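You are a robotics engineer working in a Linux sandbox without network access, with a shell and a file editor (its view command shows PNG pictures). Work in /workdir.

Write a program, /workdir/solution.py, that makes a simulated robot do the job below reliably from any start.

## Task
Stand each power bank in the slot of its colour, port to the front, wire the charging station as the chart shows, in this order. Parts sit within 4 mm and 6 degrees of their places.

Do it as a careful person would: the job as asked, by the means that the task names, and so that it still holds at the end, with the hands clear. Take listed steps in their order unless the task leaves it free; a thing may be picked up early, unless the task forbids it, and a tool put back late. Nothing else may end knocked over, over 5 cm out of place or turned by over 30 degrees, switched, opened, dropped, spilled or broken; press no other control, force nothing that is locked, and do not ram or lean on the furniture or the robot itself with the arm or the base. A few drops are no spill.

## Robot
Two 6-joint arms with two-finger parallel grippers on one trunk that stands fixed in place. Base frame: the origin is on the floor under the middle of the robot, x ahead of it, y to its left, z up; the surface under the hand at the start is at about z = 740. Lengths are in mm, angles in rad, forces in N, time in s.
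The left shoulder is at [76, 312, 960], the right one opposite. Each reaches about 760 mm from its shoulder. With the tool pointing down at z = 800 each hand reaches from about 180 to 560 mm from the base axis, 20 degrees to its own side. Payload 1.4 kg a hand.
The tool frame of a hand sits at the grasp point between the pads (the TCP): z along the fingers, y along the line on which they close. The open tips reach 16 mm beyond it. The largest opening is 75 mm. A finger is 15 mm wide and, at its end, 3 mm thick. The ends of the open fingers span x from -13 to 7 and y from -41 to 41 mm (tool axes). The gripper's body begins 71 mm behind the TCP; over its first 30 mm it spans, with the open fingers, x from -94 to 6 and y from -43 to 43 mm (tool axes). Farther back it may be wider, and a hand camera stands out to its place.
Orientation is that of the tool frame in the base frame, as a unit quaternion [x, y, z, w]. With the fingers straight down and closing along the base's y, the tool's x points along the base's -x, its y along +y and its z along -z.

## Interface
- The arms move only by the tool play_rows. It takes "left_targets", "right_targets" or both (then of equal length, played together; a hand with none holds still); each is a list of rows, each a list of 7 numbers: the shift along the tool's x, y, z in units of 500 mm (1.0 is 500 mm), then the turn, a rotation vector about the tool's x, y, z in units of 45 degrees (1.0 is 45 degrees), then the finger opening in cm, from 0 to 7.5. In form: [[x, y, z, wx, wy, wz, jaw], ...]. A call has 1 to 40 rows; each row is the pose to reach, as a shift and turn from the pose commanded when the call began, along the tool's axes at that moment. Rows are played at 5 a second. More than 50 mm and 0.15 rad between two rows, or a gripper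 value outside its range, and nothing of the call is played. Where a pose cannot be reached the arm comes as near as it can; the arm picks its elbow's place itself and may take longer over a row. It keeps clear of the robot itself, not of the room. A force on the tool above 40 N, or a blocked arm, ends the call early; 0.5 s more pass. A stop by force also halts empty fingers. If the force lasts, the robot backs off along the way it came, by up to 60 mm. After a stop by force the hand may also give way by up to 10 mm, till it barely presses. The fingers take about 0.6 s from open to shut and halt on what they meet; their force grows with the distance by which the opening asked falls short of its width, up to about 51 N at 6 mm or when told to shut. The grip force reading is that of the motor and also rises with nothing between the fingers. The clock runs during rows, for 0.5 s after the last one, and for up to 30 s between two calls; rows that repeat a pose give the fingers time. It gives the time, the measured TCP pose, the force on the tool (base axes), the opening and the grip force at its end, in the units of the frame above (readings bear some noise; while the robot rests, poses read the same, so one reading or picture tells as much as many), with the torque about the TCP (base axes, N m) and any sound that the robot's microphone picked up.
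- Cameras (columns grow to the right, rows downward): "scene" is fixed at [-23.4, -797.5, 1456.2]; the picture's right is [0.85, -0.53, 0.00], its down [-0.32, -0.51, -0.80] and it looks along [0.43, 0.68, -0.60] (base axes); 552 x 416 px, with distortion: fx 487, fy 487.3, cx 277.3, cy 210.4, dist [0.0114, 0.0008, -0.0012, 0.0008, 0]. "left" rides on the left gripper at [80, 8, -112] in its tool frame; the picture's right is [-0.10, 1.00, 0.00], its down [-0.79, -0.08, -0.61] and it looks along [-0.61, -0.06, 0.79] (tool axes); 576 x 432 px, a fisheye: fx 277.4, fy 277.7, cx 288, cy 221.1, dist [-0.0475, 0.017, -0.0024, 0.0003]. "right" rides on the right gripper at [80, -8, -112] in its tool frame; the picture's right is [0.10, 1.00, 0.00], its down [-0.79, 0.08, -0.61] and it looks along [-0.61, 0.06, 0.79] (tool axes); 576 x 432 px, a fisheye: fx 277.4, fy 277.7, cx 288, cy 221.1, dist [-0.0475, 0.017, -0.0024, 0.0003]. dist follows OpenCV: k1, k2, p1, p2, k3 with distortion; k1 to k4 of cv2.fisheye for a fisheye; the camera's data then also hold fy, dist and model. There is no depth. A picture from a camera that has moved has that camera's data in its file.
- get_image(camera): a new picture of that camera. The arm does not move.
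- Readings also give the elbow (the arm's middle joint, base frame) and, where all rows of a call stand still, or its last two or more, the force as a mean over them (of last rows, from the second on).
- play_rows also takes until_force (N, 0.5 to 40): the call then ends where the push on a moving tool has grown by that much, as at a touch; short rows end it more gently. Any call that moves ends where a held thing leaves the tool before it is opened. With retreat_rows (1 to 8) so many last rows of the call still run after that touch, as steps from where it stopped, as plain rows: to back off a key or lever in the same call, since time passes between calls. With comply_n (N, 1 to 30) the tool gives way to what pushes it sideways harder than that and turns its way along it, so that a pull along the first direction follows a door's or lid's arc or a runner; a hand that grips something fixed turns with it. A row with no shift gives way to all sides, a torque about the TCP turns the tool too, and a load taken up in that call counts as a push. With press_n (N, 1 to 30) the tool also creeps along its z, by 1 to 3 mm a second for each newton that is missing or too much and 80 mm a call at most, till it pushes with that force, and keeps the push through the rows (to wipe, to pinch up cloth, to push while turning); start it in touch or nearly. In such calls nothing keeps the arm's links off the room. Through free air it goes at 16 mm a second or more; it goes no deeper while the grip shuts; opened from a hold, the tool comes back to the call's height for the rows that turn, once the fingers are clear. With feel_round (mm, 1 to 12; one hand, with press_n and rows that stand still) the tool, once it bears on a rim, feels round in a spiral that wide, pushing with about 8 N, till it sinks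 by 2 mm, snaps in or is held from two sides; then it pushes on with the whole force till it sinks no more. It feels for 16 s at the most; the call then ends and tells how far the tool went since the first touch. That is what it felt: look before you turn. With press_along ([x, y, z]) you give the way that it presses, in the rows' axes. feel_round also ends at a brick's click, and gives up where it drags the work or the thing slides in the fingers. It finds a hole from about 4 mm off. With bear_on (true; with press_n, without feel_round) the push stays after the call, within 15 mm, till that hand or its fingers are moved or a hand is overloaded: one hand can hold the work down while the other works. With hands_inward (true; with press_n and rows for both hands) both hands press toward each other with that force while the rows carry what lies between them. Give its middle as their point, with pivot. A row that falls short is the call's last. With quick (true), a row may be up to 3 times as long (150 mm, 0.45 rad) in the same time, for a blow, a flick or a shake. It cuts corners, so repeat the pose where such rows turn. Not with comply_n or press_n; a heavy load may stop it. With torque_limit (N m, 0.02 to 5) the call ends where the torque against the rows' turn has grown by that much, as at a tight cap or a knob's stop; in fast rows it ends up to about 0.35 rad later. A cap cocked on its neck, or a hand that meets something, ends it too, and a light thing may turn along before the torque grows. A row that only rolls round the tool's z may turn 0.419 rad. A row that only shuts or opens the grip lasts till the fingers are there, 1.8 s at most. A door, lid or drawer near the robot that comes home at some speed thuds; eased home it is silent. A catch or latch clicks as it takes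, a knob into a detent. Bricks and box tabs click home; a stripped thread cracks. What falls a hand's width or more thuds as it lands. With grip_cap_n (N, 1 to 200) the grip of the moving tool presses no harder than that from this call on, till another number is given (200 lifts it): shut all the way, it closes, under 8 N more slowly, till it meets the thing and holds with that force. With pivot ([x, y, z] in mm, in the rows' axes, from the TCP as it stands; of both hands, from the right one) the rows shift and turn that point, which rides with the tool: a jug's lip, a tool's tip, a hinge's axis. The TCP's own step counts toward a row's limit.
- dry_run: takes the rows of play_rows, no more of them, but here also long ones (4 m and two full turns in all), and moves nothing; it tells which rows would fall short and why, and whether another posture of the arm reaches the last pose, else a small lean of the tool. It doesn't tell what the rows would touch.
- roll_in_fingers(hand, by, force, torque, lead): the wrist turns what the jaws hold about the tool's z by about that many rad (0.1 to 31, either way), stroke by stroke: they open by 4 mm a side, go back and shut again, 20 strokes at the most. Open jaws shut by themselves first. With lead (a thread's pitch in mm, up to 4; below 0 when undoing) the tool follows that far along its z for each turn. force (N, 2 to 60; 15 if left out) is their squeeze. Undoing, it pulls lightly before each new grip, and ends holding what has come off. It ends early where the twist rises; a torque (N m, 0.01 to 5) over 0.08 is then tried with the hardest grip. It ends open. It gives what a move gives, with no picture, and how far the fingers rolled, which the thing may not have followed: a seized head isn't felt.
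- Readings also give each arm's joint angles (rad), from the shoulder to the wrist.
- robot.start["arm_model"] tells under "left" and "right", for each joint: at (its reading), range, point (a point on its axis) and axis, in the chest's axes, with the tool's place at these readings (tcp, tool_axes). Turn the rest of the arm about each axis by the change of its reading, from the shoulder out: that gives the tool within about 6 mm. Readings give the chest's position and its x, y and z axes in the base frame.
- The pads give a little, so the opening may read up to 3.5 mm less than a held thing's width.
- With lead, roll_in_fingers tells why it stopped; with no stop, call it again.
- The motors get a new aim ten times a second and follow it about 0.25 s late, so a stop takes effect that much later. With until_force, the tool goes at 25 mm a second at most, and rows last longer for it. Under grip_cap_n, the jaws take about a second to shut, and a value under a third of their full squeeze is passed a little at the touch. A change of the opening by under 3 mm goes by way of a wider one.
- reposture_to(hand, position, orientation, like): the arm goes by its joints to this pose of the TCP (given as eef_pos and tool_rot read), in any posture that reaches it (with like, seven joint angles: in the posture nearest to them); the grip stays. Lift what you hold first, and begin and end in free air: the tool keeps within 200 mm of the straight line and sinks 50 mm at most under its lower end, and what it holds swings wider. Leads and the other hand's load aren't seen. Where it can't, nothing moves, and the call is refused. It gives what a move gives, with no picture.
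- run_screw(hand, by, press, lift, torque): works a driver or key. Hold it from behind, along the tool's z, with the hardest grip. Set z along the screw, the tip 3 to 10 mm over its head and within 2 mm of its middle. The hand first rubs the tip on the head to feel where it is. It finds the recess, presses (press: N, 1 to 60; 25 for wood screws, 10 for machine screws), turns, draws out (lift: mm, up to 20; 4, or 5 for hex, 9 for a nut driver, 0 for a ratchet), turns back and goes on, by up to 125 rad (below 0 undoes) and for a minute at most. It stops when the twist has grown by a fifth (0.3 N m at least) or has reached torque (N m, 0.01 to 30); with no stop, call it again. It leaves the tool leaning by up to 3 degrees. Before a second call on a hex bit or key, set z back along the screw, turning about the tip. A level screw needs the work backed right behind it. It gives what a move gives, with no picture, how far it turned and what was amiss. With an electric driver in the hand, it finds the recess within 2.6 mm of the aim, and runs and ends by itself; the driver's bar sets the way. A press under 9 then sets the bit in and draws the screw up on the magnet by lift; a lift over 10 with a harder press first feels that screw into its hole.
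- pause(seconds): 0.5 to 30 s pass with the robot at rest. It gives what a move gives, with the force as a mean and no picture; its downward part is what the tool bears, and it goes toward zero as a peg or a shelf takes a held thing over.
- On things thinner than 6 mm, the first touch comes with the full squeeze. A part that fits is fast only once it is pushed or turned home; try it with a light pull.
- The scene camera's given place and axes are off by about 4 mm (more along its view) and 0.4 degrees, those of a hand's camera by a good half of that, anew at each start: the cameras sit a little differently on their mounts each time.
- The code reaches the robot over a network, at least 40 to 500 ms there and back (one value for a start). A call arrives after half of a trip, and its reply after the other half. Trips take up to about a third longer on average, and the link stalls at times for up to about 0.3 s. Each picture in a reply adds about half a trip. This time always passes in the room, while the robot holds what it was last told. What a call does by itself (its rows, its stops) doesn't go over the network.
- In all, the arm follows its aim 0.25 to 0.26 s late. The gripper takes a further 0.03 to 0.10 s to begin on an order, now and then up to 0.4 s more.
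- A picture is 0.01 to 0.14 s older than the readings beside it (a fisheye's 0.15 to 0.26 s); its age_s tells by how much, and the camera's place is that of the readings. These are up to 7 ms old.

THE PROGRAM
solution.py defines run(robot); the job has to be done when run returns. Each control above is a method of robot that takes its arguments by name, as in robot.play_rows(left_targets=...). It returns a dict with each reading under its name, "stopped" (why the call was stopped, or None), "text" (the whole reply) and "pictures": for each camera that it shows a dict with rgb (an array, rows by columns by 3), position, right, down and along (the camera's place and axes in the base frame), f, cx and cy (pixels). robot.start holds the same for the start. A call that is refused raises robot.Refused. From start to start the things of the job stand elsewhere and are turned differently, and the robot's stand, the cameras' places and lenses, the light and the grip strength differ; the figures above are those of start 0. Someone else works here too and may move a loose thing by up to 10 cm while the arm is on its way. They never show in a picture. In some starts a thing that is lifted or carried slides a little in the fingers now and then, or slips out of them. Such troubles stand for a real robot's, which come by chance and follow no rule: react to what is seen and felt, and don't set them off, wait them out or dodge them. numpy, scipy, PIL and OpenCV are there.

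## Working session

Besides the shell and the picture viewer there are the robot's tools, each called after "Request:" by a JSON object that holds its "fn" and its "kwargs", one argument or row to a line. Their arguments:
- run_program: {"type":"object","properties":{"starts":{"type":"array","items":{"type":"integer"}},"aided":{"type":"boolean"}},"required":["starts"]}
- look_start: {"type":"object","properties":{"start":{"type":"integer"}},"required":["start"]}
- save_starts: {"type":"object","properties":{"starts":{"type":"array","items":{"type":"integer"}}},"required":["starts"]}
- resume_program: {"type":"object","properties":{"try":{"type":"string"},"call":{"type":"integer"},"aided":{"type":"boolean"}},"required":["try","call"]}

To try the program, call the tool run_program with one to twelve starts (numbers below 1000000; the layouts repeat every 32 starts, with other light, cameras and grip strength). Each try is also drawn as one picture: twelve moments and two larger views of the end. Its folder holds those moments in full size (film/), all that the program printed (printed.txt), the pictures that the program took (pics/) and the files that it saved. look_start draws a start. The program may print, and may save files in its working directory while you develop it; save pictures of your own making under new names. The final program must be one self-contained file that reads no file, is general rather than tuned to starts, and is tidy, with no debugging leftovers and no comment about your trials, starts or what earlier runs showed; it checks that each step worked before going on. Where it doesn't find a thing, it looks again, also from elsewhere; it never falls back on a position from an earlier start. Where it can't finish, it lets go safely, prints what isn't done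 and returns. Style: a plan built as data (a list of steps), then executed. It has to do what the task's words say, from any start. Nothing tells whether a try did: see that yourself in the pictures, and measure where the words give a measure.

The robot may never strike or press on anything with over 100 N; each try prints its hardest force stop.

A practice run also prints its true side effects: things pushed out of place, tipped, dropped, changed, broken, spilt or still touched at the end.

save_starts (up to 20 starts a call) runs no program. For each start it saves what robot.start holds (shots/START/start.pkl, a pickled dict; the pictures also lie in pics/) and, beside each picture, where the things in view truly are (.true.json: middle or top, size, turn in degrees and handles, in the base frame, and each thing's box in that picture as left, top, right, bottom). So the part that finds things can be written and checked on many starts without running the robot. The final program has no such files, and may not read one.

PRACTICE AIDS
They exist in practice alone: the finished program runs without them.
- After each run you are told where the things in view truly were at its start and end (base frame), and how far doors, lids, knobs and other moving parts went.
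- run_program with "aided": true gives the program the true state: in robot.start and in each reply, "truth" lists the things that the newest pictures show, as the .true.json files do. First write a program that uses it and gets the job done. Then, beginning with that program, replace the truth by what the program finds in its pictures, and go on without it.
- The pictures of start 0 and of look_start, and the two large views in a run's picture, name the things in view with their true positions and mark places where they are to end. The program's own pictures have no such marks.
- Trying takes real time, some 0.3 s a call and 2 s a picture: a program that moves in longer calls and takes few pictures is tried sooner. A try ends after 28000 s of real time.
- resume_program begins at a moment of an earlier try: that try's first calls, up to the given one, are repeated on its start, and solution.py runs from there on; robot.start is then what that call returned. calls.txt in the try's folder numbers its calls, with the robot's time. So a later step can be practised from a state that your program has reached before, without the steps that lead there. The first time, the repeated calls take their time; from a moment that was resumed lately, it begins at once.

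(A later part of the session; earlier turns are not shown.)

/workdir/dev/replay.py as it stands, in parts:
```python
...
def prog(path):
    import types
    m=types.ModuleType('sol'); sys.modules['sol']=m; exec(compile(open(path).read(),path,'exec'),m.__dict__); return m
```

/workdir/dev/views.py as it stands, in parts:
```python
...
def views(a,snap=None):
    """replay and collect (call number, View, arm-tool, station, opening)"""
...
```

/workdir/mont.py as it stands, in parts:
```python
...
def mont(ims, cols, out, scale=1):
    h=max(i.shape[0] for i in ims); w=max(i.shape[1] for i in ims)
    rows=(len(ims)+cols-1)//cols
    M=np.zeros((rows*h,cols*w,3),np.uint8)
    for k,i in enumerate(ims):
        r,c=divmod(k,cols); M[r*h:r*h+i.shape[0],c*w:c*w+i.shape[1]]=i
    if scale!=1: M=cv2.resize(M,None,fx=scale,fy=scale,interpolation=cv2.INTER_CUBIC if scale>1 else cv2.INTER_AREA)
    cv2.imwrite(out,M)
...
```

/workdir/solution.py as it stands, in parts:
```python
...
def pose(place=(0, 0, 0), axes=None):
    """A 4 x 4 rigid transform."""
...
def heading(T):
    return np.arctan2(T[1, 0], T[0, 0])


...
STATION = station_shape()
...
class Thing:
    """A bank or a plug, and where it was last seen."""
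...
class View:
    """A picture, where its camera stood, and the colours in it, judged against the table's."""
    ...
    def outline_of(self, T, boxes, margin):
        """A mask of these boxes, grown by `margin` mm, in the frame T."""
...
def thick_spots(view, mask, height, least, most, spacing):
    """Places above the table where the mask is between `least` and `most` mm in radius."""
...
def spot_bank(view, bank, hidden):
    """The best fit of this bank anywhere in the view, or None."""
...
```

```bash
cd /workdir; cat dev/rec.py dev/ed.py dev/views.py dev/pv.py dev/snap.py dev/x4.py build.sh; ls dev runs
```

```text
# ======== DEV recorder
import pickle as _pk, time as _tm, traceback as _tb, os as _os
np.set_printoptions(precision=2,suppress=True,linewidth=200)
_S={'n':0,'t':0,'log':None,'truth':None}
def log(*a):
    if _S['log']: print(f"{_S['n']:4d} {_S['t']:5.0f}",*a,file=_S['log'],flush=True)
class _Rec:
    def __init__(s,robot):
        s._r=robot; s.start=robot.start; s.Refused=robot.Refused; s.n=0; s.f=open('rec.pkl','wb'); s._w(('start',{},robot.start))
    def _w(s,x):
        n,k,r=x
        if isinstance(r,dict) and r.get('pictures'):
            r=dict(r); r['pictures']={c:{**p,'rgb':cv2.imencode('.png',np.asarray(p['rgb']))[1]} for c,p in r['pictures'].items()}
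        _pk.dump((n,k,r),s.f); s.f.flush()
    def __getattr__(s,name):
        def call(**k):
            s.n+=1; _S['n']=s.n
            try: r=getattr(s._r,name)(**k)
            except s.Refused as e:
                s._w((name,k,'refused: '+str(e))); log('REFUSED',name,e); raise
            s._w((name,k,r)); _note(name,r)
            return r
        return call
def _note(name,r):
    _S['t']=r.get('time',_S['t'])
    if name=='get_image': _S['truth']=r.get('truth')
    if r.get('stopped'): log('STOPPED',r['stopped'])
    if r.get('heard'): log('HEARD',r['heard'])
    if name!='dry_run':
        for l in r.get('text','').split('\n'):
            if 'short' in l: log('SHORT',l[:250])
def show(T): return 'None' if T is None else f'{T[:3,3].round(1)} h{heading(T)/DEG:.1f} p{-np.arcsin(np.clip(T[2,0],-1,1))/DEG:.1f} r{np.arctan2(T[2,1],T[2,2])/DEG:.1f}'
def showtool(T): return f'{apply(T,FINGERTIP).round(1)} yaw{np.arctan2(-T[0,1],T[1,1])/DEG:.0f} lean{np.arctan2(-T[2,0],-T[2,2])*-1/DEG:.0f} roll{np.arcsin(T[2,1])/DEG:.0f}'
def tru(t):
    T=[x for x in _S['truth'] or [] if ('bank' if t.is_bank else 'plug') in x['name']]
    if not T or t.pose is None: return ''
    x=min(T,key=lambda x:np.linalg.norm(x['centre']-t.pose[:3,3])); return f"| true {x['name'][:5]} {x['centre']} h{(x['yaw']+270)%360-180:.0f} tilt{x['tilt']} z{x['foot_top_z']}"
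def _wrap(cls,name,before=None,after=None):
    f=getattr(cls,name,None)
    if f is None: return
    def g(s,*a,**k):
        try:
            if before: before(s,*a,**k)
        except Exception as e: log('LOGERR',name,repr(e))
        try: r=f(s,*a,**k)
        except Trouble as e:
            if not getattr(e,'said',0): log('TROUBLE in',name,':',e); e.said=1
            raise
        try:
            if after: after(s,r,*a,**k)
        except Exception as e: log('LOGERR',name,repr(e))
        return r
    setattr(cls,name,g)
_D=np.array([1,1,1,1/DEG,1/DEG,1/DEG])
def _fit(s,r,*a,**k): _S['fit']=r
def _lf(): return f"fit {_S['fit'].share:.2f}/{_S['fit'].found:.0f}"
_wrap(View,'fit',after=_fit)
_wrap(Worker,'survey',after=lambda s,r:[log('station',show(s.station))]+[log('  ',t,show(t.pose),round(t.range) if t.pose is not None else '') for t in s.things()])
_wrap(Worker,'sight_station',after=lambda s,r,arm,v:_S.update(st=r))
_wrap(Worker,'stand',lambda s,ink:log('=== stand',ink)); _wrap(Worker,'connect',lambda s,ink,p:log('=== connect',ink))
_wrap(Worker,'look_at',after=lambda s,r,p,*a,**k:log('look_at',p.round(),a[:2],s.active.hand if r else 'NO VIEW','st',_S.get('st')))
_wrap(Worker,'find',after=lambda s,r,*a,**k:[log('found',t,show(t.pose),round(t.range),tru(t)) for t in r])
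_wrap(Worker,'choose_grip',after=lambda s,r,t,*a:r[1] is None and log('no grip',t))
_wrap(Worker,'see_again',after=lambda s,r,v,t:log('see_again',r,show(t.pose),_lf(),'st',_S.get('st'),tru(t)))
_wrap(Worker,'close_on',lambda s,arm,t,tool,*a:log('close_on',arm.hand,t,showtool(tool),'open',round(a[0]))or _S.update(goal=tool),lambda s,r,arm,t,*a:log('holding',arm.opening,'hold',show(inv(pose(FINGERTIP,tool_axes(0,0)))@arm.hold)))
_wrap(Arm,'stroke',after=lambda s,r,goal,way,*a:log('  stroke miss',apply(s.tool,FINGERTIP)-apply(goal,FINGERTIP),'F',s.reply[s.hand+'_contact_force']))
_wrap(Worker,'see_held',lambda s,arm,v:_S.update(hold=arm.hold),lambda s,r,arm,v:log('see_held',r,_lf(),'change',offset(_S['hold'],arm.hold)*_D,'open',arm.opening,'st',_S.get('st')))
_wrap(Worker,'set_down',lambda s,arm,tool:log('set_down',arm.held,show(tool@arm.hold),showtool(tool)))
_wrap(Worker,'carry',lambda s,arm,tool:log('carry',round(apart(tool,arm.tool))))
_wrap(Worker,'release',lambda s,arm,*a:log('release',arm.held,show(inv(s.station)@arm.tool@arm.hold)))
_wrap(Worker,'see_standing',after=lambda s,r,v,b:log('see_standing',b,r,_lf(),offset(s.slot(b),_S['fit'].pose)*_D,port_shows(v,_S['fit'].pose),'st',_S.get('st'),tru(b)))
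_wrap(Worker,'see_seated',lambda s,v,port:_S.update(plug=s.ports[port]),lambda s,r,v,port:log('see_seated',port,r,_lf(),offset(s.seat(_S['plug'],port),_S['fit'].pose)*_D,'st',_S.get('st'),tru(_S['plug'])))
_wrap(Worker,'drive_home',lambda s,arm,port,d,place:log('  TOUCH',arm.held.kind,port,place()),lambda s,r,arm,port,d,place:log('  AFTER',r,place()))
for _n in('take','fetch','push_in','move','resting_place'): _wrap(Worker,_n)
_wrap(Worker,'recover',lambda s:log('recover'))
_run=run
def run(robot):
    t=_tm.process_time(); _S['log']=open('log.txt','w')
    try: _run(_Rec(robot))
    except Exception: print(_tb.format_exc()[-700:]); log(_tb.format_exc())
    log('cpu',round(_tm.process_time()-t))
def restore(robot,cls=None):
    d=_pk.load(open('/workdir/v/snap.pkl','rb')); robot.start={**d['last'],**robot.start}; w=Worker(robot); T=w.things()
    w.bearings.state,w.bearings.covariance=d['b']; w.station_known=True; w.active=w.arms.get(d['active']); w.bare=d['bare']; w.ports={p:T[i] for p,i in d['ports'].items()}
    for t,x in zip(T,d['things']): t.__dict__.update(x)
    for h,x in d['arms'].items(): w.arms[h].__dict__.update(x); w.arms[h].held=None if x['held'] is None else T[x['held']]
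    return w
def sound(r): return [l for l in r['text'].split('\n') if not l.startswith(('left_','right_','chest','time','left joints','right joints'))]
import os,re; os.chdir('/workdir')
def sub(f,a,b):
    f='src/'+[x for x in os.listdir('src') if x.startswith(f)][0] if f[0].isdigit() else f
    s=open(f).read(); assert s.count(a)==1,(f,a,s.count(a)); open(f,'w').write(s.replace(a,b))
def func(f,name,new):
    """replace a function or method (with decorators) by new text"""
    f='src/'+[x for x in os.listdir('src') if x.startswith(f)][0]
    L=open(f).read().split('\n'); i=[k for k,l in enumerate(L) if re.match(rf'\s*def {name}\(',l)]; assert len(i)==1,(name,i); i=i[0]
    ind=len(L[i])-len(L[i].lstrip()); j=i+1
    while j<len(L) and (not L[j].strip() or len(L[j])-len(L[j].lstrip())>ind): j+=1
    while not L[j-1].strip(): j-=1
    while L[i-1].strip().startswith('@'): i-=1
    new=new.strip('\n').split('\n') if new.strip() else []
    if not new:
        while j<len(L) and not L[j].strip() and j<len(L)-2: j+=1
    open(f,'w').write('\n'.join(L[:i]+new+L[j:]))
from replay import *
import io,contextlib
def views(a,snap=None):
    """replay and collect (call number, View, arm-tool, station, opening)"""
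    m=prog(rdir(a)+'/solution.py'); r=Replay(a); out=[]; ol=m.Workplace.look
    def look(s,arm,*a,**k):
        v=ol(s,arm,*a,**k); v.n=r.n; v.tool=arm.tool; v.W=s.station; v.opening=arm.opening; v.hold=arm.hold; v.hand=arm.hand; out.append(v); return v
    m.Workplace.look=look
    try:
        with contextlib.redirect_stdout(io.StringIO()): m._run(r)
    except Done: pass
    return {v.n:v for v in out}
# pv.py RUNDIR-prefix out cols zoom x0 y0 x1 y1 n n n...   (n = picture index in rec.pkl by call number)
import sys,glob,pickle,cv2,numpy as np
sys.path.insert(0,'/workdir')
from mont import mont
def rdir(a):
    a=str(a).split('_'); return glob.glob(f'/workdir/runs/{int(a[0]):03d}_start'+(a[1] if len(a)>1 else '*'))[0]
def recs(a):
    f=open(rdir(a)+'/rec.pkl','rb'); out=[]
    while True:
        try: out.append(pickle.load(f))
        except Exception: return out
def dec(r):
    if isinstance(r,dict) and r.get('pictures'):
        r=dict(r); r['pictures']={c:{**p,'rgb':cv2.imdecode(p['rgb'],1)} for c,p in r['pictures'].items()}
    return r
if __name__=='__main__':
    R=recs(sys.argv[1]); cols=int(sys.argv[2]); k=float(sys.argv[3]); x0,y0,x1,y1=map(int,sys.argv[4].split(',')) if ',' in sys.argv[4] else (0,0,576,432); ims=[]
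    idx=[]
    for a in sys.argv[5:]:
        if '-' in a: lo,hi=map(int,a.split('-')); idx+=[i for i in range(lo,min(hi+1,len(R))) if R[i][0]=='get_image']
        else: idx.append(int(a))
    for i in idx:
        for c,p in dec(R[i][2])['pictures'].items():
            im=p['rgb'][...,::-1]; im=im[y0:y1,x0:x1]; im=cv2.resize(im if c=='scene' else im[::-1,::-1],None,fx=k,fy=k,interpolation=cv2.INTER_CUBIC if k>=1 else cv2.INTER_AREA)
            cv2.putText(im,f'{i} {c[0]}',(2,15),0,.5,(0,255,255)); ims.append(im)
    mont(ims,cols,'/workdir/v/a.png')
# snap.py RUN N : state of the program just before call N+1 -> v/snap.pkl
from replay import *
import io,contextlib
def snapshot(a,n):
    m=prog(rdir(a)+'/solution.py'); ws=[]; oi=m.Workplace.__init__
    def init(s,*a): oi(s,*a); ws.append(s)
    m.Workplace.__init__=init; r=Replay(a,n)
    try:
        with contextlib.redirect_stdout(io.StringIO()): m._run(r)
    except Done: pass
    w=ws[0]; T=w.things(); ix=lambda t:None if t is None else T.index(t)
    return dict(b=(w.bearings.state,w.bearings.covariance),active=w.active and w.active.hand,bare=w.bare,ports={p:ix(t) for p,t in w.ports.items()},
      arms={h:{**{k:v for k,v in a.__dict__.items() if k in('aim','jaw','trail','mount','hold')},'held':ix(a.held)} for h,a in w.arms.items()},
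      things=[{k:v for k,v in t.__dict__.items() if k not in('shape',)} for t in T],last=[x[2] for x in r.R[:n+1] if isinstance(x[2],dict) and 'left_eef_pos' in x[2]][-1])
if __name__=='__main__': pickle.dump(snapshot(sys.argv[1],int(sys.argv[2])),open('/workdir/v/snap.pkl','wb'))
PLAN=PLAN[:3]+PLAN[-1:]
TRIES=2
#!/bin/bash
# build.sh            -> final solution.py
# build.sh dev [x.py] -> with recorder (and an experiment that replaces run)
cd /workdir
if [ "$1" = dev ]; then shift; cat src/*.py "$@" dev/rec.py > solution.py; else cat src/*.py > solution.py; fi
python3 -m py_compile solution.py && rm -rf __pycache__
dev:
ba.py
ba2.py
ba3.py
cal.py
cal2.py
cam.py
e1.py
e2.py
e3.py
e4.py
e5.py
ed.py
fake.py
far.py
fing.py
lay.py
ov.py
pv.py
rec.py
replay.py
snap.py
t1.py
t2.py
t3.py
t4.py
top.py
views.py
vw.py
x1.py
x2.py
x3.py
x4.py
xlib.py

runs:
003_start4
004_start0
005_start0
006_start1
006_start10
006_start18
006_start6
007_start0
008_start0
009_start0
010_start0
011_start0
012_start0
013_start0
014_start0
015_start0
015_start13
```

```bash
cd /workdir; cat runs/015_start13/log.txt | cut -c1-220 | head -120; cat dev/replay.py dev/lay.py
```

```text
  15    34 station [514.4  54.3 740.1] h-1.1 p-0.0 r0.0
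  15    34    red bank [543.9 458.3 768. ] h-168.7 p-0.0 r0.0 330
  15    34    green bank [590.3 587.4 768. ] h-50.2 p0.0 r-0.0 421
  15    34    blue bank [412.9 244.7 768.1] h-2.8 p0.0 r0.0 269
  15    34    red large plug None 
  15    34    red small plug [424.1 333.9 744.5] h-76.2 p0.0 r-0.0 284
  15    34    green large plug [ 466.6 -263.7  744.7] h49.0 p-0.0 r-0.0 298
  15    34    green small plug [ 435.9 -238.1  744.7] h49.6 p-0.0 r-0.0 286
  15    34    blue large plug [715.3 364.5 744.6] h-80.4 p0.0 r-0.0 375
  15    34    blue small plug [754.9 370.3 744.6] h-79.8 p0.0 r-0.0 405
  15    34    yellow large plug [ 563.8 -284.1  744.6] h86.5 p-0.0 r0.0 284
  15    34    yellow small plug [ 523.8 -282.1  744.7] h86.9 p0.0 r-0.0 322
  15    34    black round plug [ 723.7 -281.3  745.6] h101.9 p0.0 r0.0 391
  15    34    black round plug [ 763.9 -273.6  745.6] h96.3 p0.0 r0.0 425
  15    34 === stand blue
  17    38 look_at [413. 245. 768.] (230, 0) left st True
  17    38 found blue bank [413.  245.8 768. ] h-3.1 p0.0 r-0.0 231 | true power [404.0, 249.0, 768.0] h178 tilt0 z[740.0, 796.0]
  19    41 see_again True [413.1 246.2 768. ] h177.0 p-0.0 r0.0 fit 0.93/74 st True | true power [404.0, 249.0, 768.0] h178 tilt0 z[740.0, 796.0]
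  21    43 see_again True [413.2 246.1 768. ] h177.1 p-0.0 r0.0 fit 0.93/75 st True | true power [404.0, 249.0, 768.0] h178 tilt0 z[740.0, 796.0]
  21    43 close_on left blue bank [413.2 246.1 776. ] yaw-3 lean-15 roll-0 open 46
  22    46   stroke miss [-2.82 -0.54 -1.86] F [0.1, -0.7, 2.3]
  24    48 holding 21.7 hold [ 2.   0.  -5.7] h180.0 p-14.7 r0.0
  24    48 set_down blue bank [385.7 116.6 768.3] h38.9 p-0.0 r0.0 [388.3 118.7 773.2] yaw-141 lean-15 roll-0
  24    48 carry 125
  27    60 release blue bank [-135.2   62.7   28.5] h39.8 p0.4 r1.0
  32    72 look_at [381. 119. 769.] (230, 30) left st True
  34    75 look_at [381. 119. 769.] (300, 70) left st True
  34    75 found blue bank [379.6 120.  768. ] h38.9 p0.0 r-0.0 301 | true power [374.0, 123.0, 768.0] h40 tilt0 z[740.0, 796.0]
  36    78 see_again True [379.6 120.2 768. ] h38.3 p0.0 r-0.0 fit 0.92/74 st True | true power [374.0, 123.0, 768.0] h40 tilt0 z[740.0, 796.0]
  36    78 close_on left blue bank [379.6 120.2 776. ] yaw38 lean-15 roll-0 open 46
  37    81   stroke miss [-1.42  0.32 -0.49] F [0.2, -1.9, 1.9]
  39    84 holding 21.7 hold [-0.9  0.  -7.2] h0.0 p14.8 r-0.0
  39    84 carry 210
  41    90 see_held True fit 0.76/36 change [-0.51  0.13 -0.9  -0.18  0.09  0.2 ] open 21.7 st True
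  42    93   stroke miss [ -4.9   -0.24 -13.57] F [0.8, 0.7, 4.8]
  48   102 release blue bank [ 51.6 152.6  36.8] h-0.1 p0.5 r0.0
  52   107 see_standing blue bank True fit 0.58/47 [ 1.13  0.01  0.4  -0.08  0.07  0.13] True st True | true power [561.0, 212.0, 774.0] h0 tilt0 z[746.0, 802.0]
  52   107 === stand red
  54   110 look_at [544. 459. 768.] (230, 0) left st True
  54   110 found red bank [546.  461.2 768. ] h-169.0 p-0.0 r0.0 235 | true power [531.0, 464.0, 768.0] h12 tilt0 z[740.0, 796.0]
  56   114 see_again True [547.  460.5 768. ] h11.2 p0.0 r-0.0 fit 0.91/73 st True | true power [531.0, 464.0, 768.0] h12 tilt0 z[740.0, 796.0]
  58   116 see_again True [547.3 460.3 768. ] h11.2 p0.0 r-0.0 fit 0.92/74 st True | true power [531.0, 464.0, 768.0] h12 tilt0 z[740.0, 796.0]
  58   116 close_on left red bank [547.3 460.3 776. ] yaw11 lean-15 roll-0 open 46
  59   119   stroke miss [0.43 0.1  4.41] F [1.2, 1.1, 1.6]
  60   122   stroke miss [ 1.28 -0.33  4.52] F [1.2, 1.2, 1.8]
  61   126   stroke miss [ 1.12 -0.31  3.97] F [0.3, 0.6, 1.1]
  62   128 TROUBLE in close_on : the fingers don't get round the red bank
  62   128 recover
  62   128 === stand red
  64   131 look_at [547. 460. 768.] (230, 0) left st True
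  64   131 found red bank [546.5 460.2 768. ] h11.1 p0.0 r-0.0 234 | true power [531.0, 464.0, 768.0] h12 tilt0 z[740.0, 796.0]
  66   134 see_again True [547.7 459.9 768. ] h11.2 p0.0 r-0.0 fit 0.93/74 st True | true power [531.0, 464.0, 768.0] h12 tilt0 z[740.0, 796.0]
  66   134 close_on left red bank [547.7 459.9 776. ] yaw11 lean-15 roll-0 open 46
  67   138   stroke miss [-0.74 -0.13  1.72] F [-1.9, 0.1, 2.5]
  69   140 holding 21.7 hold [-1.8  0.  -9.5] h-0.0 p14.9 r0.0
  69   140 carry 162
  71   143 see_held True fit 0.92/48 change [-3.42  0.26 -0.99 -0.06 -0.94  0.02] open 21.6 st True
  72   147   stroke miss [ -3.03  -0.88 -11.88] F [2.5, 1.8, 4.8]
  76   153 release red bank [ 50.6 249.1  35.6] h-0.1 p0.5 r0.1
  80   158 see_standing red bank True fit 0.65/41 [ 1.3  -0.24  0.31  0.17  0.36  0.89] None st True | true power [561.0, 309.0, 774.0] h0 tilt0 z[746.0, 802.0]
  80   158 === stand green
  82   161 look_at [592. 589. 769.] (230, 0) left st False
  82   161 found green bank [597.7 588.6 768. ] h-49.9 p-0.0 r-0.0 242 | true power [574.0, 592.0, 768.0] h-49 tilt0 z[740.0, 796.0]
  82   161 no grip green bank
  82   161 no grip green bank
  82   161 TROUBLE in take : no way to grip the green bank
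  82   161 recover
  82   161 === stand green
  84   166 look_at [598. 589. 768.] (230, 0) left st False
  84   166 found green bank [597.7 587.3 768. ] h-48.2 p-0.0 r0.0 227 | true power [574.0, 592.0, 768.0] h-49 tilt0 z[740.0, 796.0]
  84   166 no grip green bank
  84   166 no grip green bank
  84   166 TROUBLE in take : no way to grip the green bank
  84   166 recover
  84   166 === connect red
  86   170 look_at [425. 336. 745.] (230, 0) left st True
  86   170 found red small plug [425.2 335.4 744.5] h-77.6 p-0.0 r-0.0 232 | true small [414.0, 338.0, 744.0] h-76 tilt90 z[740.0, 749.0]
  86   170 found red large plug [386.1 326.4 744.5] h-77.5 p-0.0 r-0.0 217 | true large [375.0, 327.0, 744.0] h-76 tilt90 z[740.0, 749.0]
  88   175 see_again True [386.4 325.5 744.5] h-77.2 p0.0 r-0.0 fit 0.98/46 st True | true large [375.0, 327.0, 744.0] h-76 tilt90 z[740.0, 749.0]
  88   175 close_on left red large plug [386.4 325.5 743.3] yaw-77 lean-33 roll-0 open 30
  89   178   stroke miss [ 0.7  -0.19  1.37] F [-0.5, 3.6, 7.7]
  91   181 holding 14.8 hold [-0.5  0.   0.2] h0.0 p32.9 r0.0
  91   181 carry 221
  95   194 see_held True fit 0.90/13 change [ 1.46 -0.03  0.32  0.   -0.1   0.01] open 14.8 st True
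  96   197   stroke miss [ 1.08 -1.29 -0.44] F [-6.6, 2.5, 1.9]
  96   197   TOUCH large hub 1 [ 1.11 -1.37 -0.79]
  97   200 HEARD snap
  97   200   AFTER True [ 9.51  0.05 -0.96]
  97   200 release red large plug [-11.5  76.   30.8] h0.1 p-0.7 r-0.6
 101   205 see_seated hub 1 True fit 0.92/36 [ 0.27  0.32 -0.11 -0.14  0.   -0.12] st True | true large [497.0, 136.0, 772.0] h0 tilt90 z[767.0, 777.0]
 101   205 === connect red
 103   208 look_at [425. 336. 744.] (230, 0) left st True
 105   212 look_at [445.  90. 744.] (230, 0) left st True
 105   212 found red small plug [444.5  91.6 744.5] h-79.9 p-0.0 r-0.0 232 | true small [438.0, 95.0, 744.0] h-79 tilt90 z[740.0, 749.0]
 107   216 see_again True [444.6  90.4 744.5] h-80.4 p-0.0 r-0.0 fit 0.95/33 st True | true small [438.0, 95.0, 744.0] h-79 tilt90 z[740.0, 749.0]
 107   216 close_on left red small plug [444.6  90.4 743.3] yaw-80 lean-33 roll-0 open 27
 108   220   stroke miss [0.67 1.1  1.86] F [-1.1, 2.5, 7.2]
 110   223 holding 11.8 hold [ 0.1  0.  -0.5] h0.0 p33.2 r0.0
 110   223 carry 193
 113   230 see_standing red bank True fit 0.78/29 [ 0.38  1.18  0.99 -0.06  0.29 -0.42] None st True | true power [561.0, 309.0, 774.0] h0 tilt0 z[746.0, 802.0]
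 113   230 see_held False fit 0.58/7 change [0. 0. 0. 0. 0. 0.] open 11.8 st True
 114   233   stroke miss [-0.42 -0.32  1.07] F [-8.0, 0.2, 2.4]
 114   233   TOUCH small red bank [-0.42 -0.37  0.61]
 115   236 HEARD snap
 115   236   AFTER True [ 4.42 -1.47  2.3 ]
 115   236 release red small plug [-13.9 248.3  34.6] h-0.8 p0.4 r-0.1
 119   241 see_seated red bank True fit 0.53/20 [ 1.11 -1.14  0.11  0.01 -0.07  0.2 ] st True | true small [496.0, 308.0, 774.0] h0 tilt90 z[769.0, 779.0]
 121   247 cpu 8
# replays a recorded run through a program file:  from replay import *; g=prog(path); r=Replay('9'); g['_run'](r)
from pv import *
class Done(BaseException): pass
class Replay:
    class Refused(Exception): pass
    def __init__(s,a,stop=None,check=True): s.R=recs(a); s.start=dec(s.R[0][2]); s.n=0; s.stop=stop; s.check=check
    def __getattr__(s,name):
        def call(**k):
            s.n+=1
            if s.n>=len(s.R) or (s.stop and s.n>s.stop): raise Done
            n,k0,r=s.R[s.n]
            if n!=name: print('DIVERGED at',s.n,n,name); raise Done
            if isinstance(r,str): raise s.Refused(r)
            return dec(r)
        return call
def prog(path):
    import types
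    m=types.ModuleType('sol'); sys.modules['sol']=m; exec(compile(open(path).read(),path,'exec'),m.__dict__); return m
from ba import *
import pickle,json,glob
ims=[];ch=[]
for s in range(32):
    st=pickle.load(open(f'/workdir/shots/{s}/start.pkl','rb')); ch.append(st['chest position'])
    th={}
    for f in glob.glob(f'/workdir/shots/{s}/pics/*.true.json'):
        for t in json.load(open(f))['things']: th[(t['name'],tuple(t['centre']))]=t
    k=.36; im=np.full((int(720*k),int(1400*k),3),255,np.uint8)
    def px(p): p=np.array(p)[...,:2]; return np.stack([(700-p[...,1])*k,(900-p[...,0])*k],-1).astype(np.int32)
    cv2.line(im,px([231,700]),px([231,-700]),(0,0,0))
    for t in th.values():
        n=t['name']
        if 'corners' in t: cv2.polylines(im,[px(t['corners'])],True,{'r':(0,0,255),'g':(0,160,0),'b':(255,0,0) if 'blue' in n else (0,0,0),'y':(0,200,220)}[n[0]])
        elif 'bank' in n:
            T=pose(t['centre'],rz((t['yaw']+90)*DEG)); cv2.polylines(im,[px(apply(T,[[50,11,0],[-50,11,0],[-50,-11,0],[50,-11,0]]))],True,(160,0,160)); cv2.circle(im,px(apply(T,[-50,0,0])),2,(0,0,0),-1)
        elif 'plug' in n:
            T=pose(t['centre'],rz((t['yaw']+90)*DEG)); cv2.line(im,px(apply(T,[-20,0,0])),px(apply(T,[22,0,0])),(90,90,90),4 if 'large' in n else 2)
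    import cal
    P=Picture(st['pictures']['scene']); W,sc=cal.find_station(P,P.camera)
    for b in list(cal.S.boxes)+[np.array([[205,-275,0],[260,145,0]])]: cv2.polylines(im,[px(apply(W,[[b[i][0],b[j][1],0] for i,j in((0,0),(0,1),(1,1),(1,0))]))],True,(150,150,150))
    cv2.putText(im,str(s),(2,15),0,.5,(0,0,0)); cv2.rectangle(im,(0,0),im.shape[1::-1],(0,0,0)); ims.append(im)
print(np.ptp(ch,0)); print(st.keys()); print({k:v for k,v in st['pictures']['left'].items() if k!='rgb'})
mont(ims,4,'/workdir/v/a.png')
```

View /workdir/start0/pics/000_scene.png

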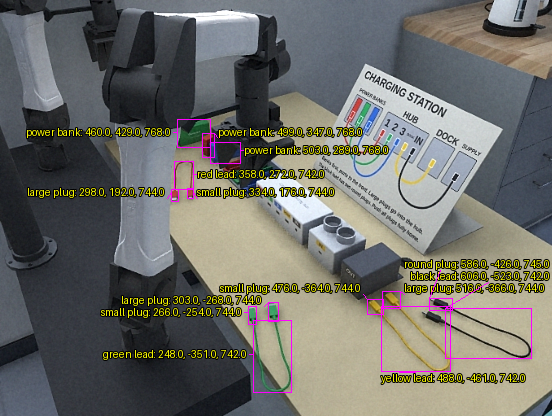

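```bash
cd /workdir; ./build.sh dev dev/x4.py; cd dev; cat ov.py | head -40; cat > t5.py <<'E'
from views import *
V=views('15_13'); m=prog('/workdir/solution.py'); np.set_printoptions(precision=2,suppress=True,linewidth=200)
v=V[32]; v.__class__=m.View
bank=m.Thing('bank','blue')
hidden=v.outline_of(v.W,np.r_[m.STATION.boxes,m.GAPS,m.CHART],2)
of=m.View.fit
def fit(s,shape,T,*a,**k):
    r=of(s,shape,T,*a,**k); print('fit from',T[:3,3],m.heading(T)/m.DEG,'->',r.pose[:3,3],m.heading(r.pose)/m.DEG,r.share,r.found); return r
m.View.fit=fit
print(m.thick_spots(v,v.masks['blue']&~hidden,30,9,45,30))
print(m.spot_bank(v,bank,hidden))
im=v.picture.rgb.astype(np.uint8)[...,::-1].copy(); im2=im.copy(); im2[v.masks['blue']]=(0,255,255); im2[hidden]//=2
mont([im[::-1,::-1],im2[::-1,::-1]],2,'/workdir/v/a.png')
E
python3 t5.py
```

```text
from views import *
def crop(m,v,T,shape=None,r=45,k=5,label=''):
    c=v.pixels(T[:3,3]); x0,y0=int(c[0]-r),int(c[1]-r)
    im=cv2.getRectSubPix(v.picture.rgb,(2*r,2*r),(x0+r-.5,y0+r-.5))[...,::-1].clip(0,255).astype(np.uint8); im=cv2.resize(im,None,fx=k,fy=k,interpolation=cv2.INTER_CUBIC)
    if shape is not None:
        sh,P=shape; ids,pts,px,n=m.edge_points(v.picture,sh,m.inv(v.camera)@P)
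        for p in px: cv2.circle(im,(int((p[0]-x0+.5)*k),int((p[1]-y0+.5)*k)),1,(0,255,255),-1)
    im=np.ascontiguousarray(im[::-1,::-1]); cv2.putText(im,label,(2,15),0,.5,(255,255,255)); return im
[array([363.26,  99.82, 770.  ]), array([391.91, 122.63, 770.  ])]
fit from [394.36 120.42 768.  ] 38.300000000000004 -> [396.26 119.88 768.32] 38.55746206504651 0.3912336266671179 31.298690133369433
fit from [395.91 121.83 768.  ] 37.99999999999999 -> [396.28 119.89 768.3 ] 38.56336414255687 0.39160251021084086 31.32820081686727
None
```

View /workdir/v/a.png

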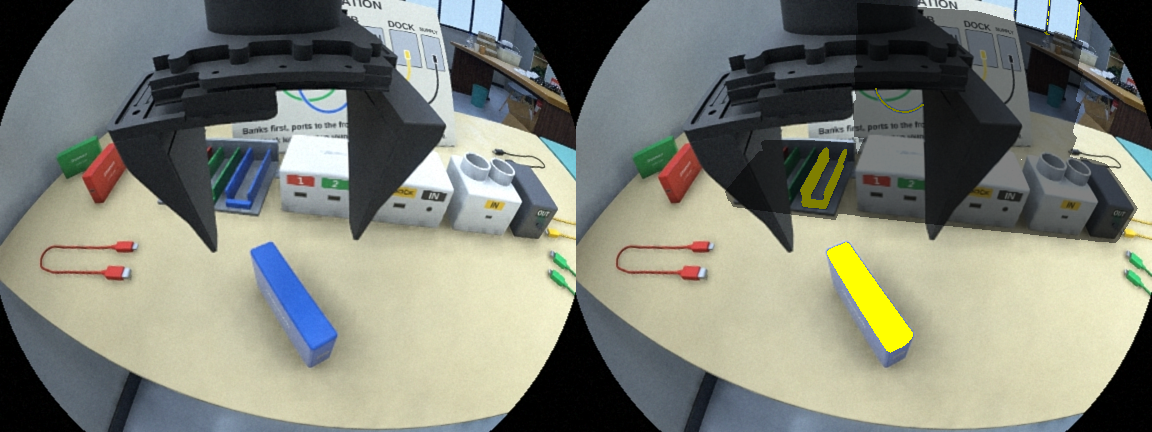

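```bash
cd /workdir; cat dev/far.py dev/fake.py | head -90; cat runs/015_start0/log.txt | cut -c1-200 | sed -n 14,140p
```

```text
from ba import *
import json,glob,xlib
def ok(h,p,R):
    q=xlib.ik(h,p,R)
    return q is not None and abs(q[3])<1.5 and abs(q[4])<1.5 and abs(q[5])<2.0 and q[2]>.42
for s in range(32):
    th={}
    for f in glob.glob(f'/workdir/shots/{s}/pics/*.true.json'):
        for t in json.load(open(f))['things']: th[(t['name'],tuple(t['centre']))]=t
    out=f'{s:2d}'
    for n,h in(('blue lead','left'),('black lead','right')):
        t=[t for t in th.values() if t['name']==n][0]; c=np.array(t['corners']); c=c[np.argsort(-c[:,2])]
        ends=c[:2,:2]; bot=c[2:,:2].mean(0); d=unit(ends[1]-ends[0])[::-1]*[1,-1]; d*=np.sign(d@(ends.mean(0)-bot))
        P=ends+d*23; B=xlib.BASE[h][:2]; r=np.hypot(*(P-B).T); p=P[r.argmin()]; hd=np.arctan2(d[1],d[0]); az=np.arctan2(*(p-B)[::-1])
        res=[]
        for mis in(0,20,40):
            best=99
            for roll in range(0,60,5):
                if any(ok(h,np.r_[p,740]-R@[3,0,15],R) for f in(0,180) for m in{-mis,mis} for sg in(-1,1) for l in range(-35,46,10) for R in[xlib.tool(hd/DEG+f+m,l,sg*roll)]): best=roll;break
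            res.append(best)
        out+=f' | {n[:5]} p{p.round()} r {r.min():.0f} rel {wrap(hd-az)/DEG:4.0f} U r {np.hypot(*(bot-B)):.0f} roll {res}'.ljust(72)
    print(out)
# offline smoke test: replays the first picture(s) only; checks syntax/paths of survey
  15    37    black round plug [ 579.1 -427.3  745.6] h115.4 p0.0 r-0.0 392
  15    37 === stand blue
  17    40 look_at [504. 289. 768.] (230, 0) left st True
  17    40 found blue bank [504.8 289.1 768. ] h-4.0 p0.0 r0.0 232 | true power [503.0, 289.0, 768.0] h-4 tilt0 z[740.0, 796.0]
  19    43 see_again True [503.2 289.1 768. ] h-4.1 p0.0 r0.0 fit 0.89/71 st True | true power [503.0, 289.0, 768.0] h-4 tilt0 z[740.0, 796.0]
  19    43 close_on left blue bank [503.2 289.1 776. ] yaw-4 lean-15 roll0 open 46
  20    47   stroke miss [-0.46 -0.4   0.4 ] F [0.2, 0.3, 1.3]
  22    49 holding 21.8 hold [-1.3  0.  -7.8] h-0.0 p15.0 r-0.0
  22    49 carry 182
  24    53 see_held True fit 0.84/42 change [-0.3   0.05  0.51  0.37 -1.33  0.05] open 21.8 st True
  25    56   stroke miss [ -4.73  -0.76 -15.53] F [-0.1, 0.2, -0.9]
  31    66 release blue bank [ 53.8 152.5  36.9] h0.1 p0.5 r0.1
  35    72 see_standing blue bank False fit 0.44/33 [-0.09 -0.27  0.34  0.19 -0.03  0.61] None st True | true power [511.0, 113.0, 778.0] h0 tilt5 z[746.0, 811.0]
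  35    72 TROUBLE in stand : the blue bank doesn't stand right
  35    72 recover
  35    72 === stand blue
  37    74 look_at [510. 113. 777.] (230, 0) left st True
  39    78 look_at [510. 113. 777.] (300, 40) left st True
  41    82 look_at [605. -41. 740.] (300, 0) left st True
  43    88 look_at [337. 201. 740.] (300, 0) left st True
  45    92 look_at [335.  21. 740.] (300, 0) left st True
  47    96 look_at [687. 209. 740.] (300, 0) left st True
  49   100 look_at [508. 380. 740.] (300, 0) left st True
  51   105 look_at [338. 381. 740.] (300, 0) left st True
  53   110 look_at [688. 379. 740.] (300, 0) left st False
  56   120 look_at [ 334. -159.  740.] (300, 0) right st True
  58   124 look_at [ 333. -339.  740.] (300, 0) right st True
  60   128 look_at [ 603. -371.  740.] (300, 0) right st False
  62   131 look_at [ 502. -520.  740.] (300, 0) right st True
  64   136 look_at [ 332. -519.  740.] (300, 0) right st True
  66   140 look_at [ 682. -521.  740.] (300, 0) right st False
  68   146 look_at [605. -41. 740.] (300, -50) right st True
  71   157 look_at [337. 201. 740.] (300, -50) left st True
  73   161 look_at [335.  21. 740.] (300, -50) left st True
  75   166 look_at [687. 209. 740.] (300, -50) left st True
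  77   169 look_at [508. 380. 740.] (300, -50) left st True
  79   174 look_at [338. 381. 740.] (300, -50) left st True
  81   178 look_at [688. 379. 740.] (300, -50) left st True
  84   187 look_at [ 334. -159.  740.] (300, -50) right st True
  86   190 look_at [ 333. -339.  740.] (300, -50) right st True
  88   196 look_at [ 603. -371.  740.] (300, -50) right st True
  90   200 look_at [ 502. -520.  740.] (300, -50) right st False
  92   204 look_at [ 332. -519.  740.] (300, -50) right st False
  94   208 look_at [ 682. -521.  740.] (300, -50) right st False
  94   208 TROUBLE in find : the blue bank wasn't found
  94   208 recover
  94   208 === stand red
  97   217 look_at [496. 345. 769.] (230, 0) left st True
  97   217 found red bank [496.1 344.2 768. ] h15.2 p0.0 r0.0 228 | true power [499.0, 347.0, 768.0] h16 tilt0 z[740.0, 796.0]
  99   220 see_again True [497.9 344.2 768. ] h15.3 p0.0 r0.0 fit 0.88/70 st True | true power [499.0, 347.0, 768.0] h16 tilt0 z[740.0, 796.0]
  99   220 close_on left red bank [497.9 344.2 776. ] yaw15 lean-15 roll0 open 46
 100   224   stroke miss [-0.21  0.84 -0.45] F [0.5, -0.1, 2.3]
 102   226 holding 21.8 hold [-1.9  0.  -7.1] h0.0 p15.0 r0.0
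 102   226 carry 146
 104   229 see_held True fit 0.95/47 change [-1.52  0.1   1.15  0.21 -1.04  0.34] open 21.8 st True
 105   233   stroke miss [ -4.46  -1.15 -15.99] F [0.6, 0.1, 5.1]
 109   239 release red bank [ 52.8 248.   37.2] h-0.0 p0.5 r0.1
 113   244 see_standing red bank False fit 0.45/33 [ 0.27 -0.43  0.57  0.15 -0.07  0.21] None st True | true power [511.0, 208.0, 778.0] h0 tilt5 z[746.0, 811.0]
 113   244 TROUBLE in stand : the red bank doesn't stand right
 113   244 recover
 113   244 === stand red
 115   247 look_at [507. 205. 778.] (230, 0) left st True
 117   250 look_at [507. 205. 778.] (300, 40) left st True
 119   254 look_at [506. 377. 741.] (300, 0) left st True
 121   258 look_at [335. 199. 741.] (300, 0) left st True
 123   264 look_at [685. 206. 741.] (300, 0) left st True
 125   270 look_at [336. 379. 741.] (300, 0) left st True
 127   276 look_at [686. 376. 741.] (300, 0) left st False
 129   281 look_at [333.  19. 741.] (300, 0) left st True
 131   286 look_at [525. 215. 768.] (230, 0) left st True
 133   289 look_at [603. -43. 741.] (300, 0) left st True
 135   292 look_at [514. 218. 768.] (230, 0) left st True
 138   301 look_at [ 332. -161.  741.] (300, 0) right st True
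 140   305 look_at [ 330. -341.  741.] (300, 0) right st True
 143   313 look_at [521. 237. 768.] (230, 0) left st True
 146   321 look_at [ 600. -373.  741.] (300, 0) right st True
 148   325 look_at [ 499. -523.  741.] (300, 0) right st True
 150   330 look_at [ 329. -521.  741.] (300, 0) right st True
 152   334 look_at [ 679. -524.  741.] (300, 0) right st False
 155   342 look_at [506. 377. 741.] (300, -50) left st False
 157   347 look_at [335. 199. 741.] (300, -50) left st True
 159   351 look_at [685. 206. 741.] (300, -50) left st True
 161   356 look_at [336. 379. 741.] (300, -50) left st True
 163   360 look_at [686. 376. 741.] (300, -50) left st True
 165   366 look_at [333.  19. 741.] (300, -50) left st True
 167   370 look_at [603. -43. 741.] (300, -50) left st True
 170   380 look_at [ 332. -161.  741.] (300, -50) right st True
 172   384 look_at [ 330. -341.  741.] (300, -50) right st True
 174   389 look_at [ 600. -373.  741.] (300, -50) right st True
 176   393 look_at [ 499. -523.  741.] (300, -50) right st False
 178   397 look_at [ 329. -521.  741.] (300, -50) right st False
 180   401 look_at [ 679. -524.  741.] (300, -50) right st False
 180   401 TROUBLE in find : the red bank wasn't found
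 180   401 recover
 180   401 === stand green
 183   410 look_at [456. 428. 769.] (230, 0) left st True
 183   410 found green bank [457.1 426.  768. ] h-1.0 p0.0 r-0.0 228 | true power [460.0, 429.0, 768.0] h179 tilt0 z[740.0, 796.0]
 185   412 see_again True [457.5 425.5 768. ] h178.8 p-0.0 r0.0 fit 0.89/71 st True | true power [460.0, 429.0, 768.0] h179 tilt0 z[740.0, 796.0]
 187   414 see_again True [457.6 425.1 768. ] h178.8 p-0.0 r0.0 fit 0.85/68 st True | true power [460.0, 429.0, 768.0] h179 tilt0 z[740.0, 796.0]
 187   414 close_on left green bank [457.6 425.1 776. ] yaw-1 lean-15 roll-0 open 46
 188   418   stroke miss [ 1.37  0.47 -1.18] F [0.1, 0.0, 1.8]
 190   421 holding 21.8 hold [-2.7  0.  -5.4] h180.0 p-15.1 r0.0
 190   421 set_down green bank [363.3 138.1 769.3] h39.6 p-0.0 r0.0 [362.4 137.4 775.2] yaw-140 lean-15 roll-0
 190   421 carry 297
 193   433 release green bank [-95.1 179.8  29.3] h39.5 p0.6 r0.8
 198   444 look_at [358. 138. 771.] (230, 30) left st True
 198   444 found green bank [357.1 139.9 768. ] h38.3 p0.0 r0.0 229 | true power [362.0, 142.0, 768.0] h40 tilt0 z[740.0, 796.0]
 200   447 see_again True [359.  141.2 768. ] h39.4 p0.0 r0.0 fit 0.88/70 st True | true power [362.0, 142.0, 768.0] h40 tilt0 z[740.0, 796.0]
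 200   447 close_on left green bank [359.  141.2 776. ] yaw39 lean-15 roll0 open 46
 201   451   stroke miss [-0.06  0.46 -1.39] F [0.5, -1.6, 2.6]
 203   453 holding 21.8 hold [-2.   0.  -6.1] h0.0 p15.1 r0.0
 203   453 carry 148
 205   458 see_held True fit 0.83/43 change [-2.5   0.05 -4.93 -0.25 -2.19  0.04] open 21.6 st True
 206   462   stroke miss [ -3.75  -1.53 -13.89] F [0.7, 0.9, 3.9]
 208   466 release green bank [ 49.9 200.4  34.7] h-0.1 p0.6 r-0.1
 212   471 see_standing green bank True fit 0.73/34 [ 0.01  0.43  0.05  0.03 -0.08 -0.09] None st True | true power [510.0, 161.0, 774.0] h0 tilt0 z[746.0, 802.0]
 212   471 === connect red
 214   476 look_at [293. 191. 746.] (230, 0) left st True
 214   476 found red small plug [328.3 173.8 744.5] h-114.2 p0.0 r-0.0 250 | true small [334.0, 176.0, 744.0] h-115 tilt90 z[740.0, 749.0]
 214   476 found red large plug [292.1 191.3 744.5] h-116.7 p0.0 r-0.0 229 | true large [298.0, 192.0, 744.0] h-115 tilt90 z[740.0, 749.0]
 216   481 see_again True [290.3 188.4 744.5] h-115.7 p0.0 r-0.0 fit 0.98/44 st True | true large [298.0, 192.0, 744.0] h-115 tilt90 z[740.0, 749.0]
 216   481 close_on left red large plug [290.3 188.4 743.3] yaw-116 lean-33 roll-0 open 30
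 217   484   stroke miss [-0.98  0.59  2.58] F [1.2, 2.6, 12.6]
 219   488 holding 14.9 hold [-0.7  0.  -1. ] h-0.0 p33.1 r-0.0
 219   488 carry 191
 223   502 see_held True fit 0.80/13 change [ 1.16 -0.08  0.7  -0.02 -2.78  0.03] open 14.8 st True
 224   506   stroke miss [ 3.78 -0.33  0.46] F [-4.2, 2.9, 0.6]
```

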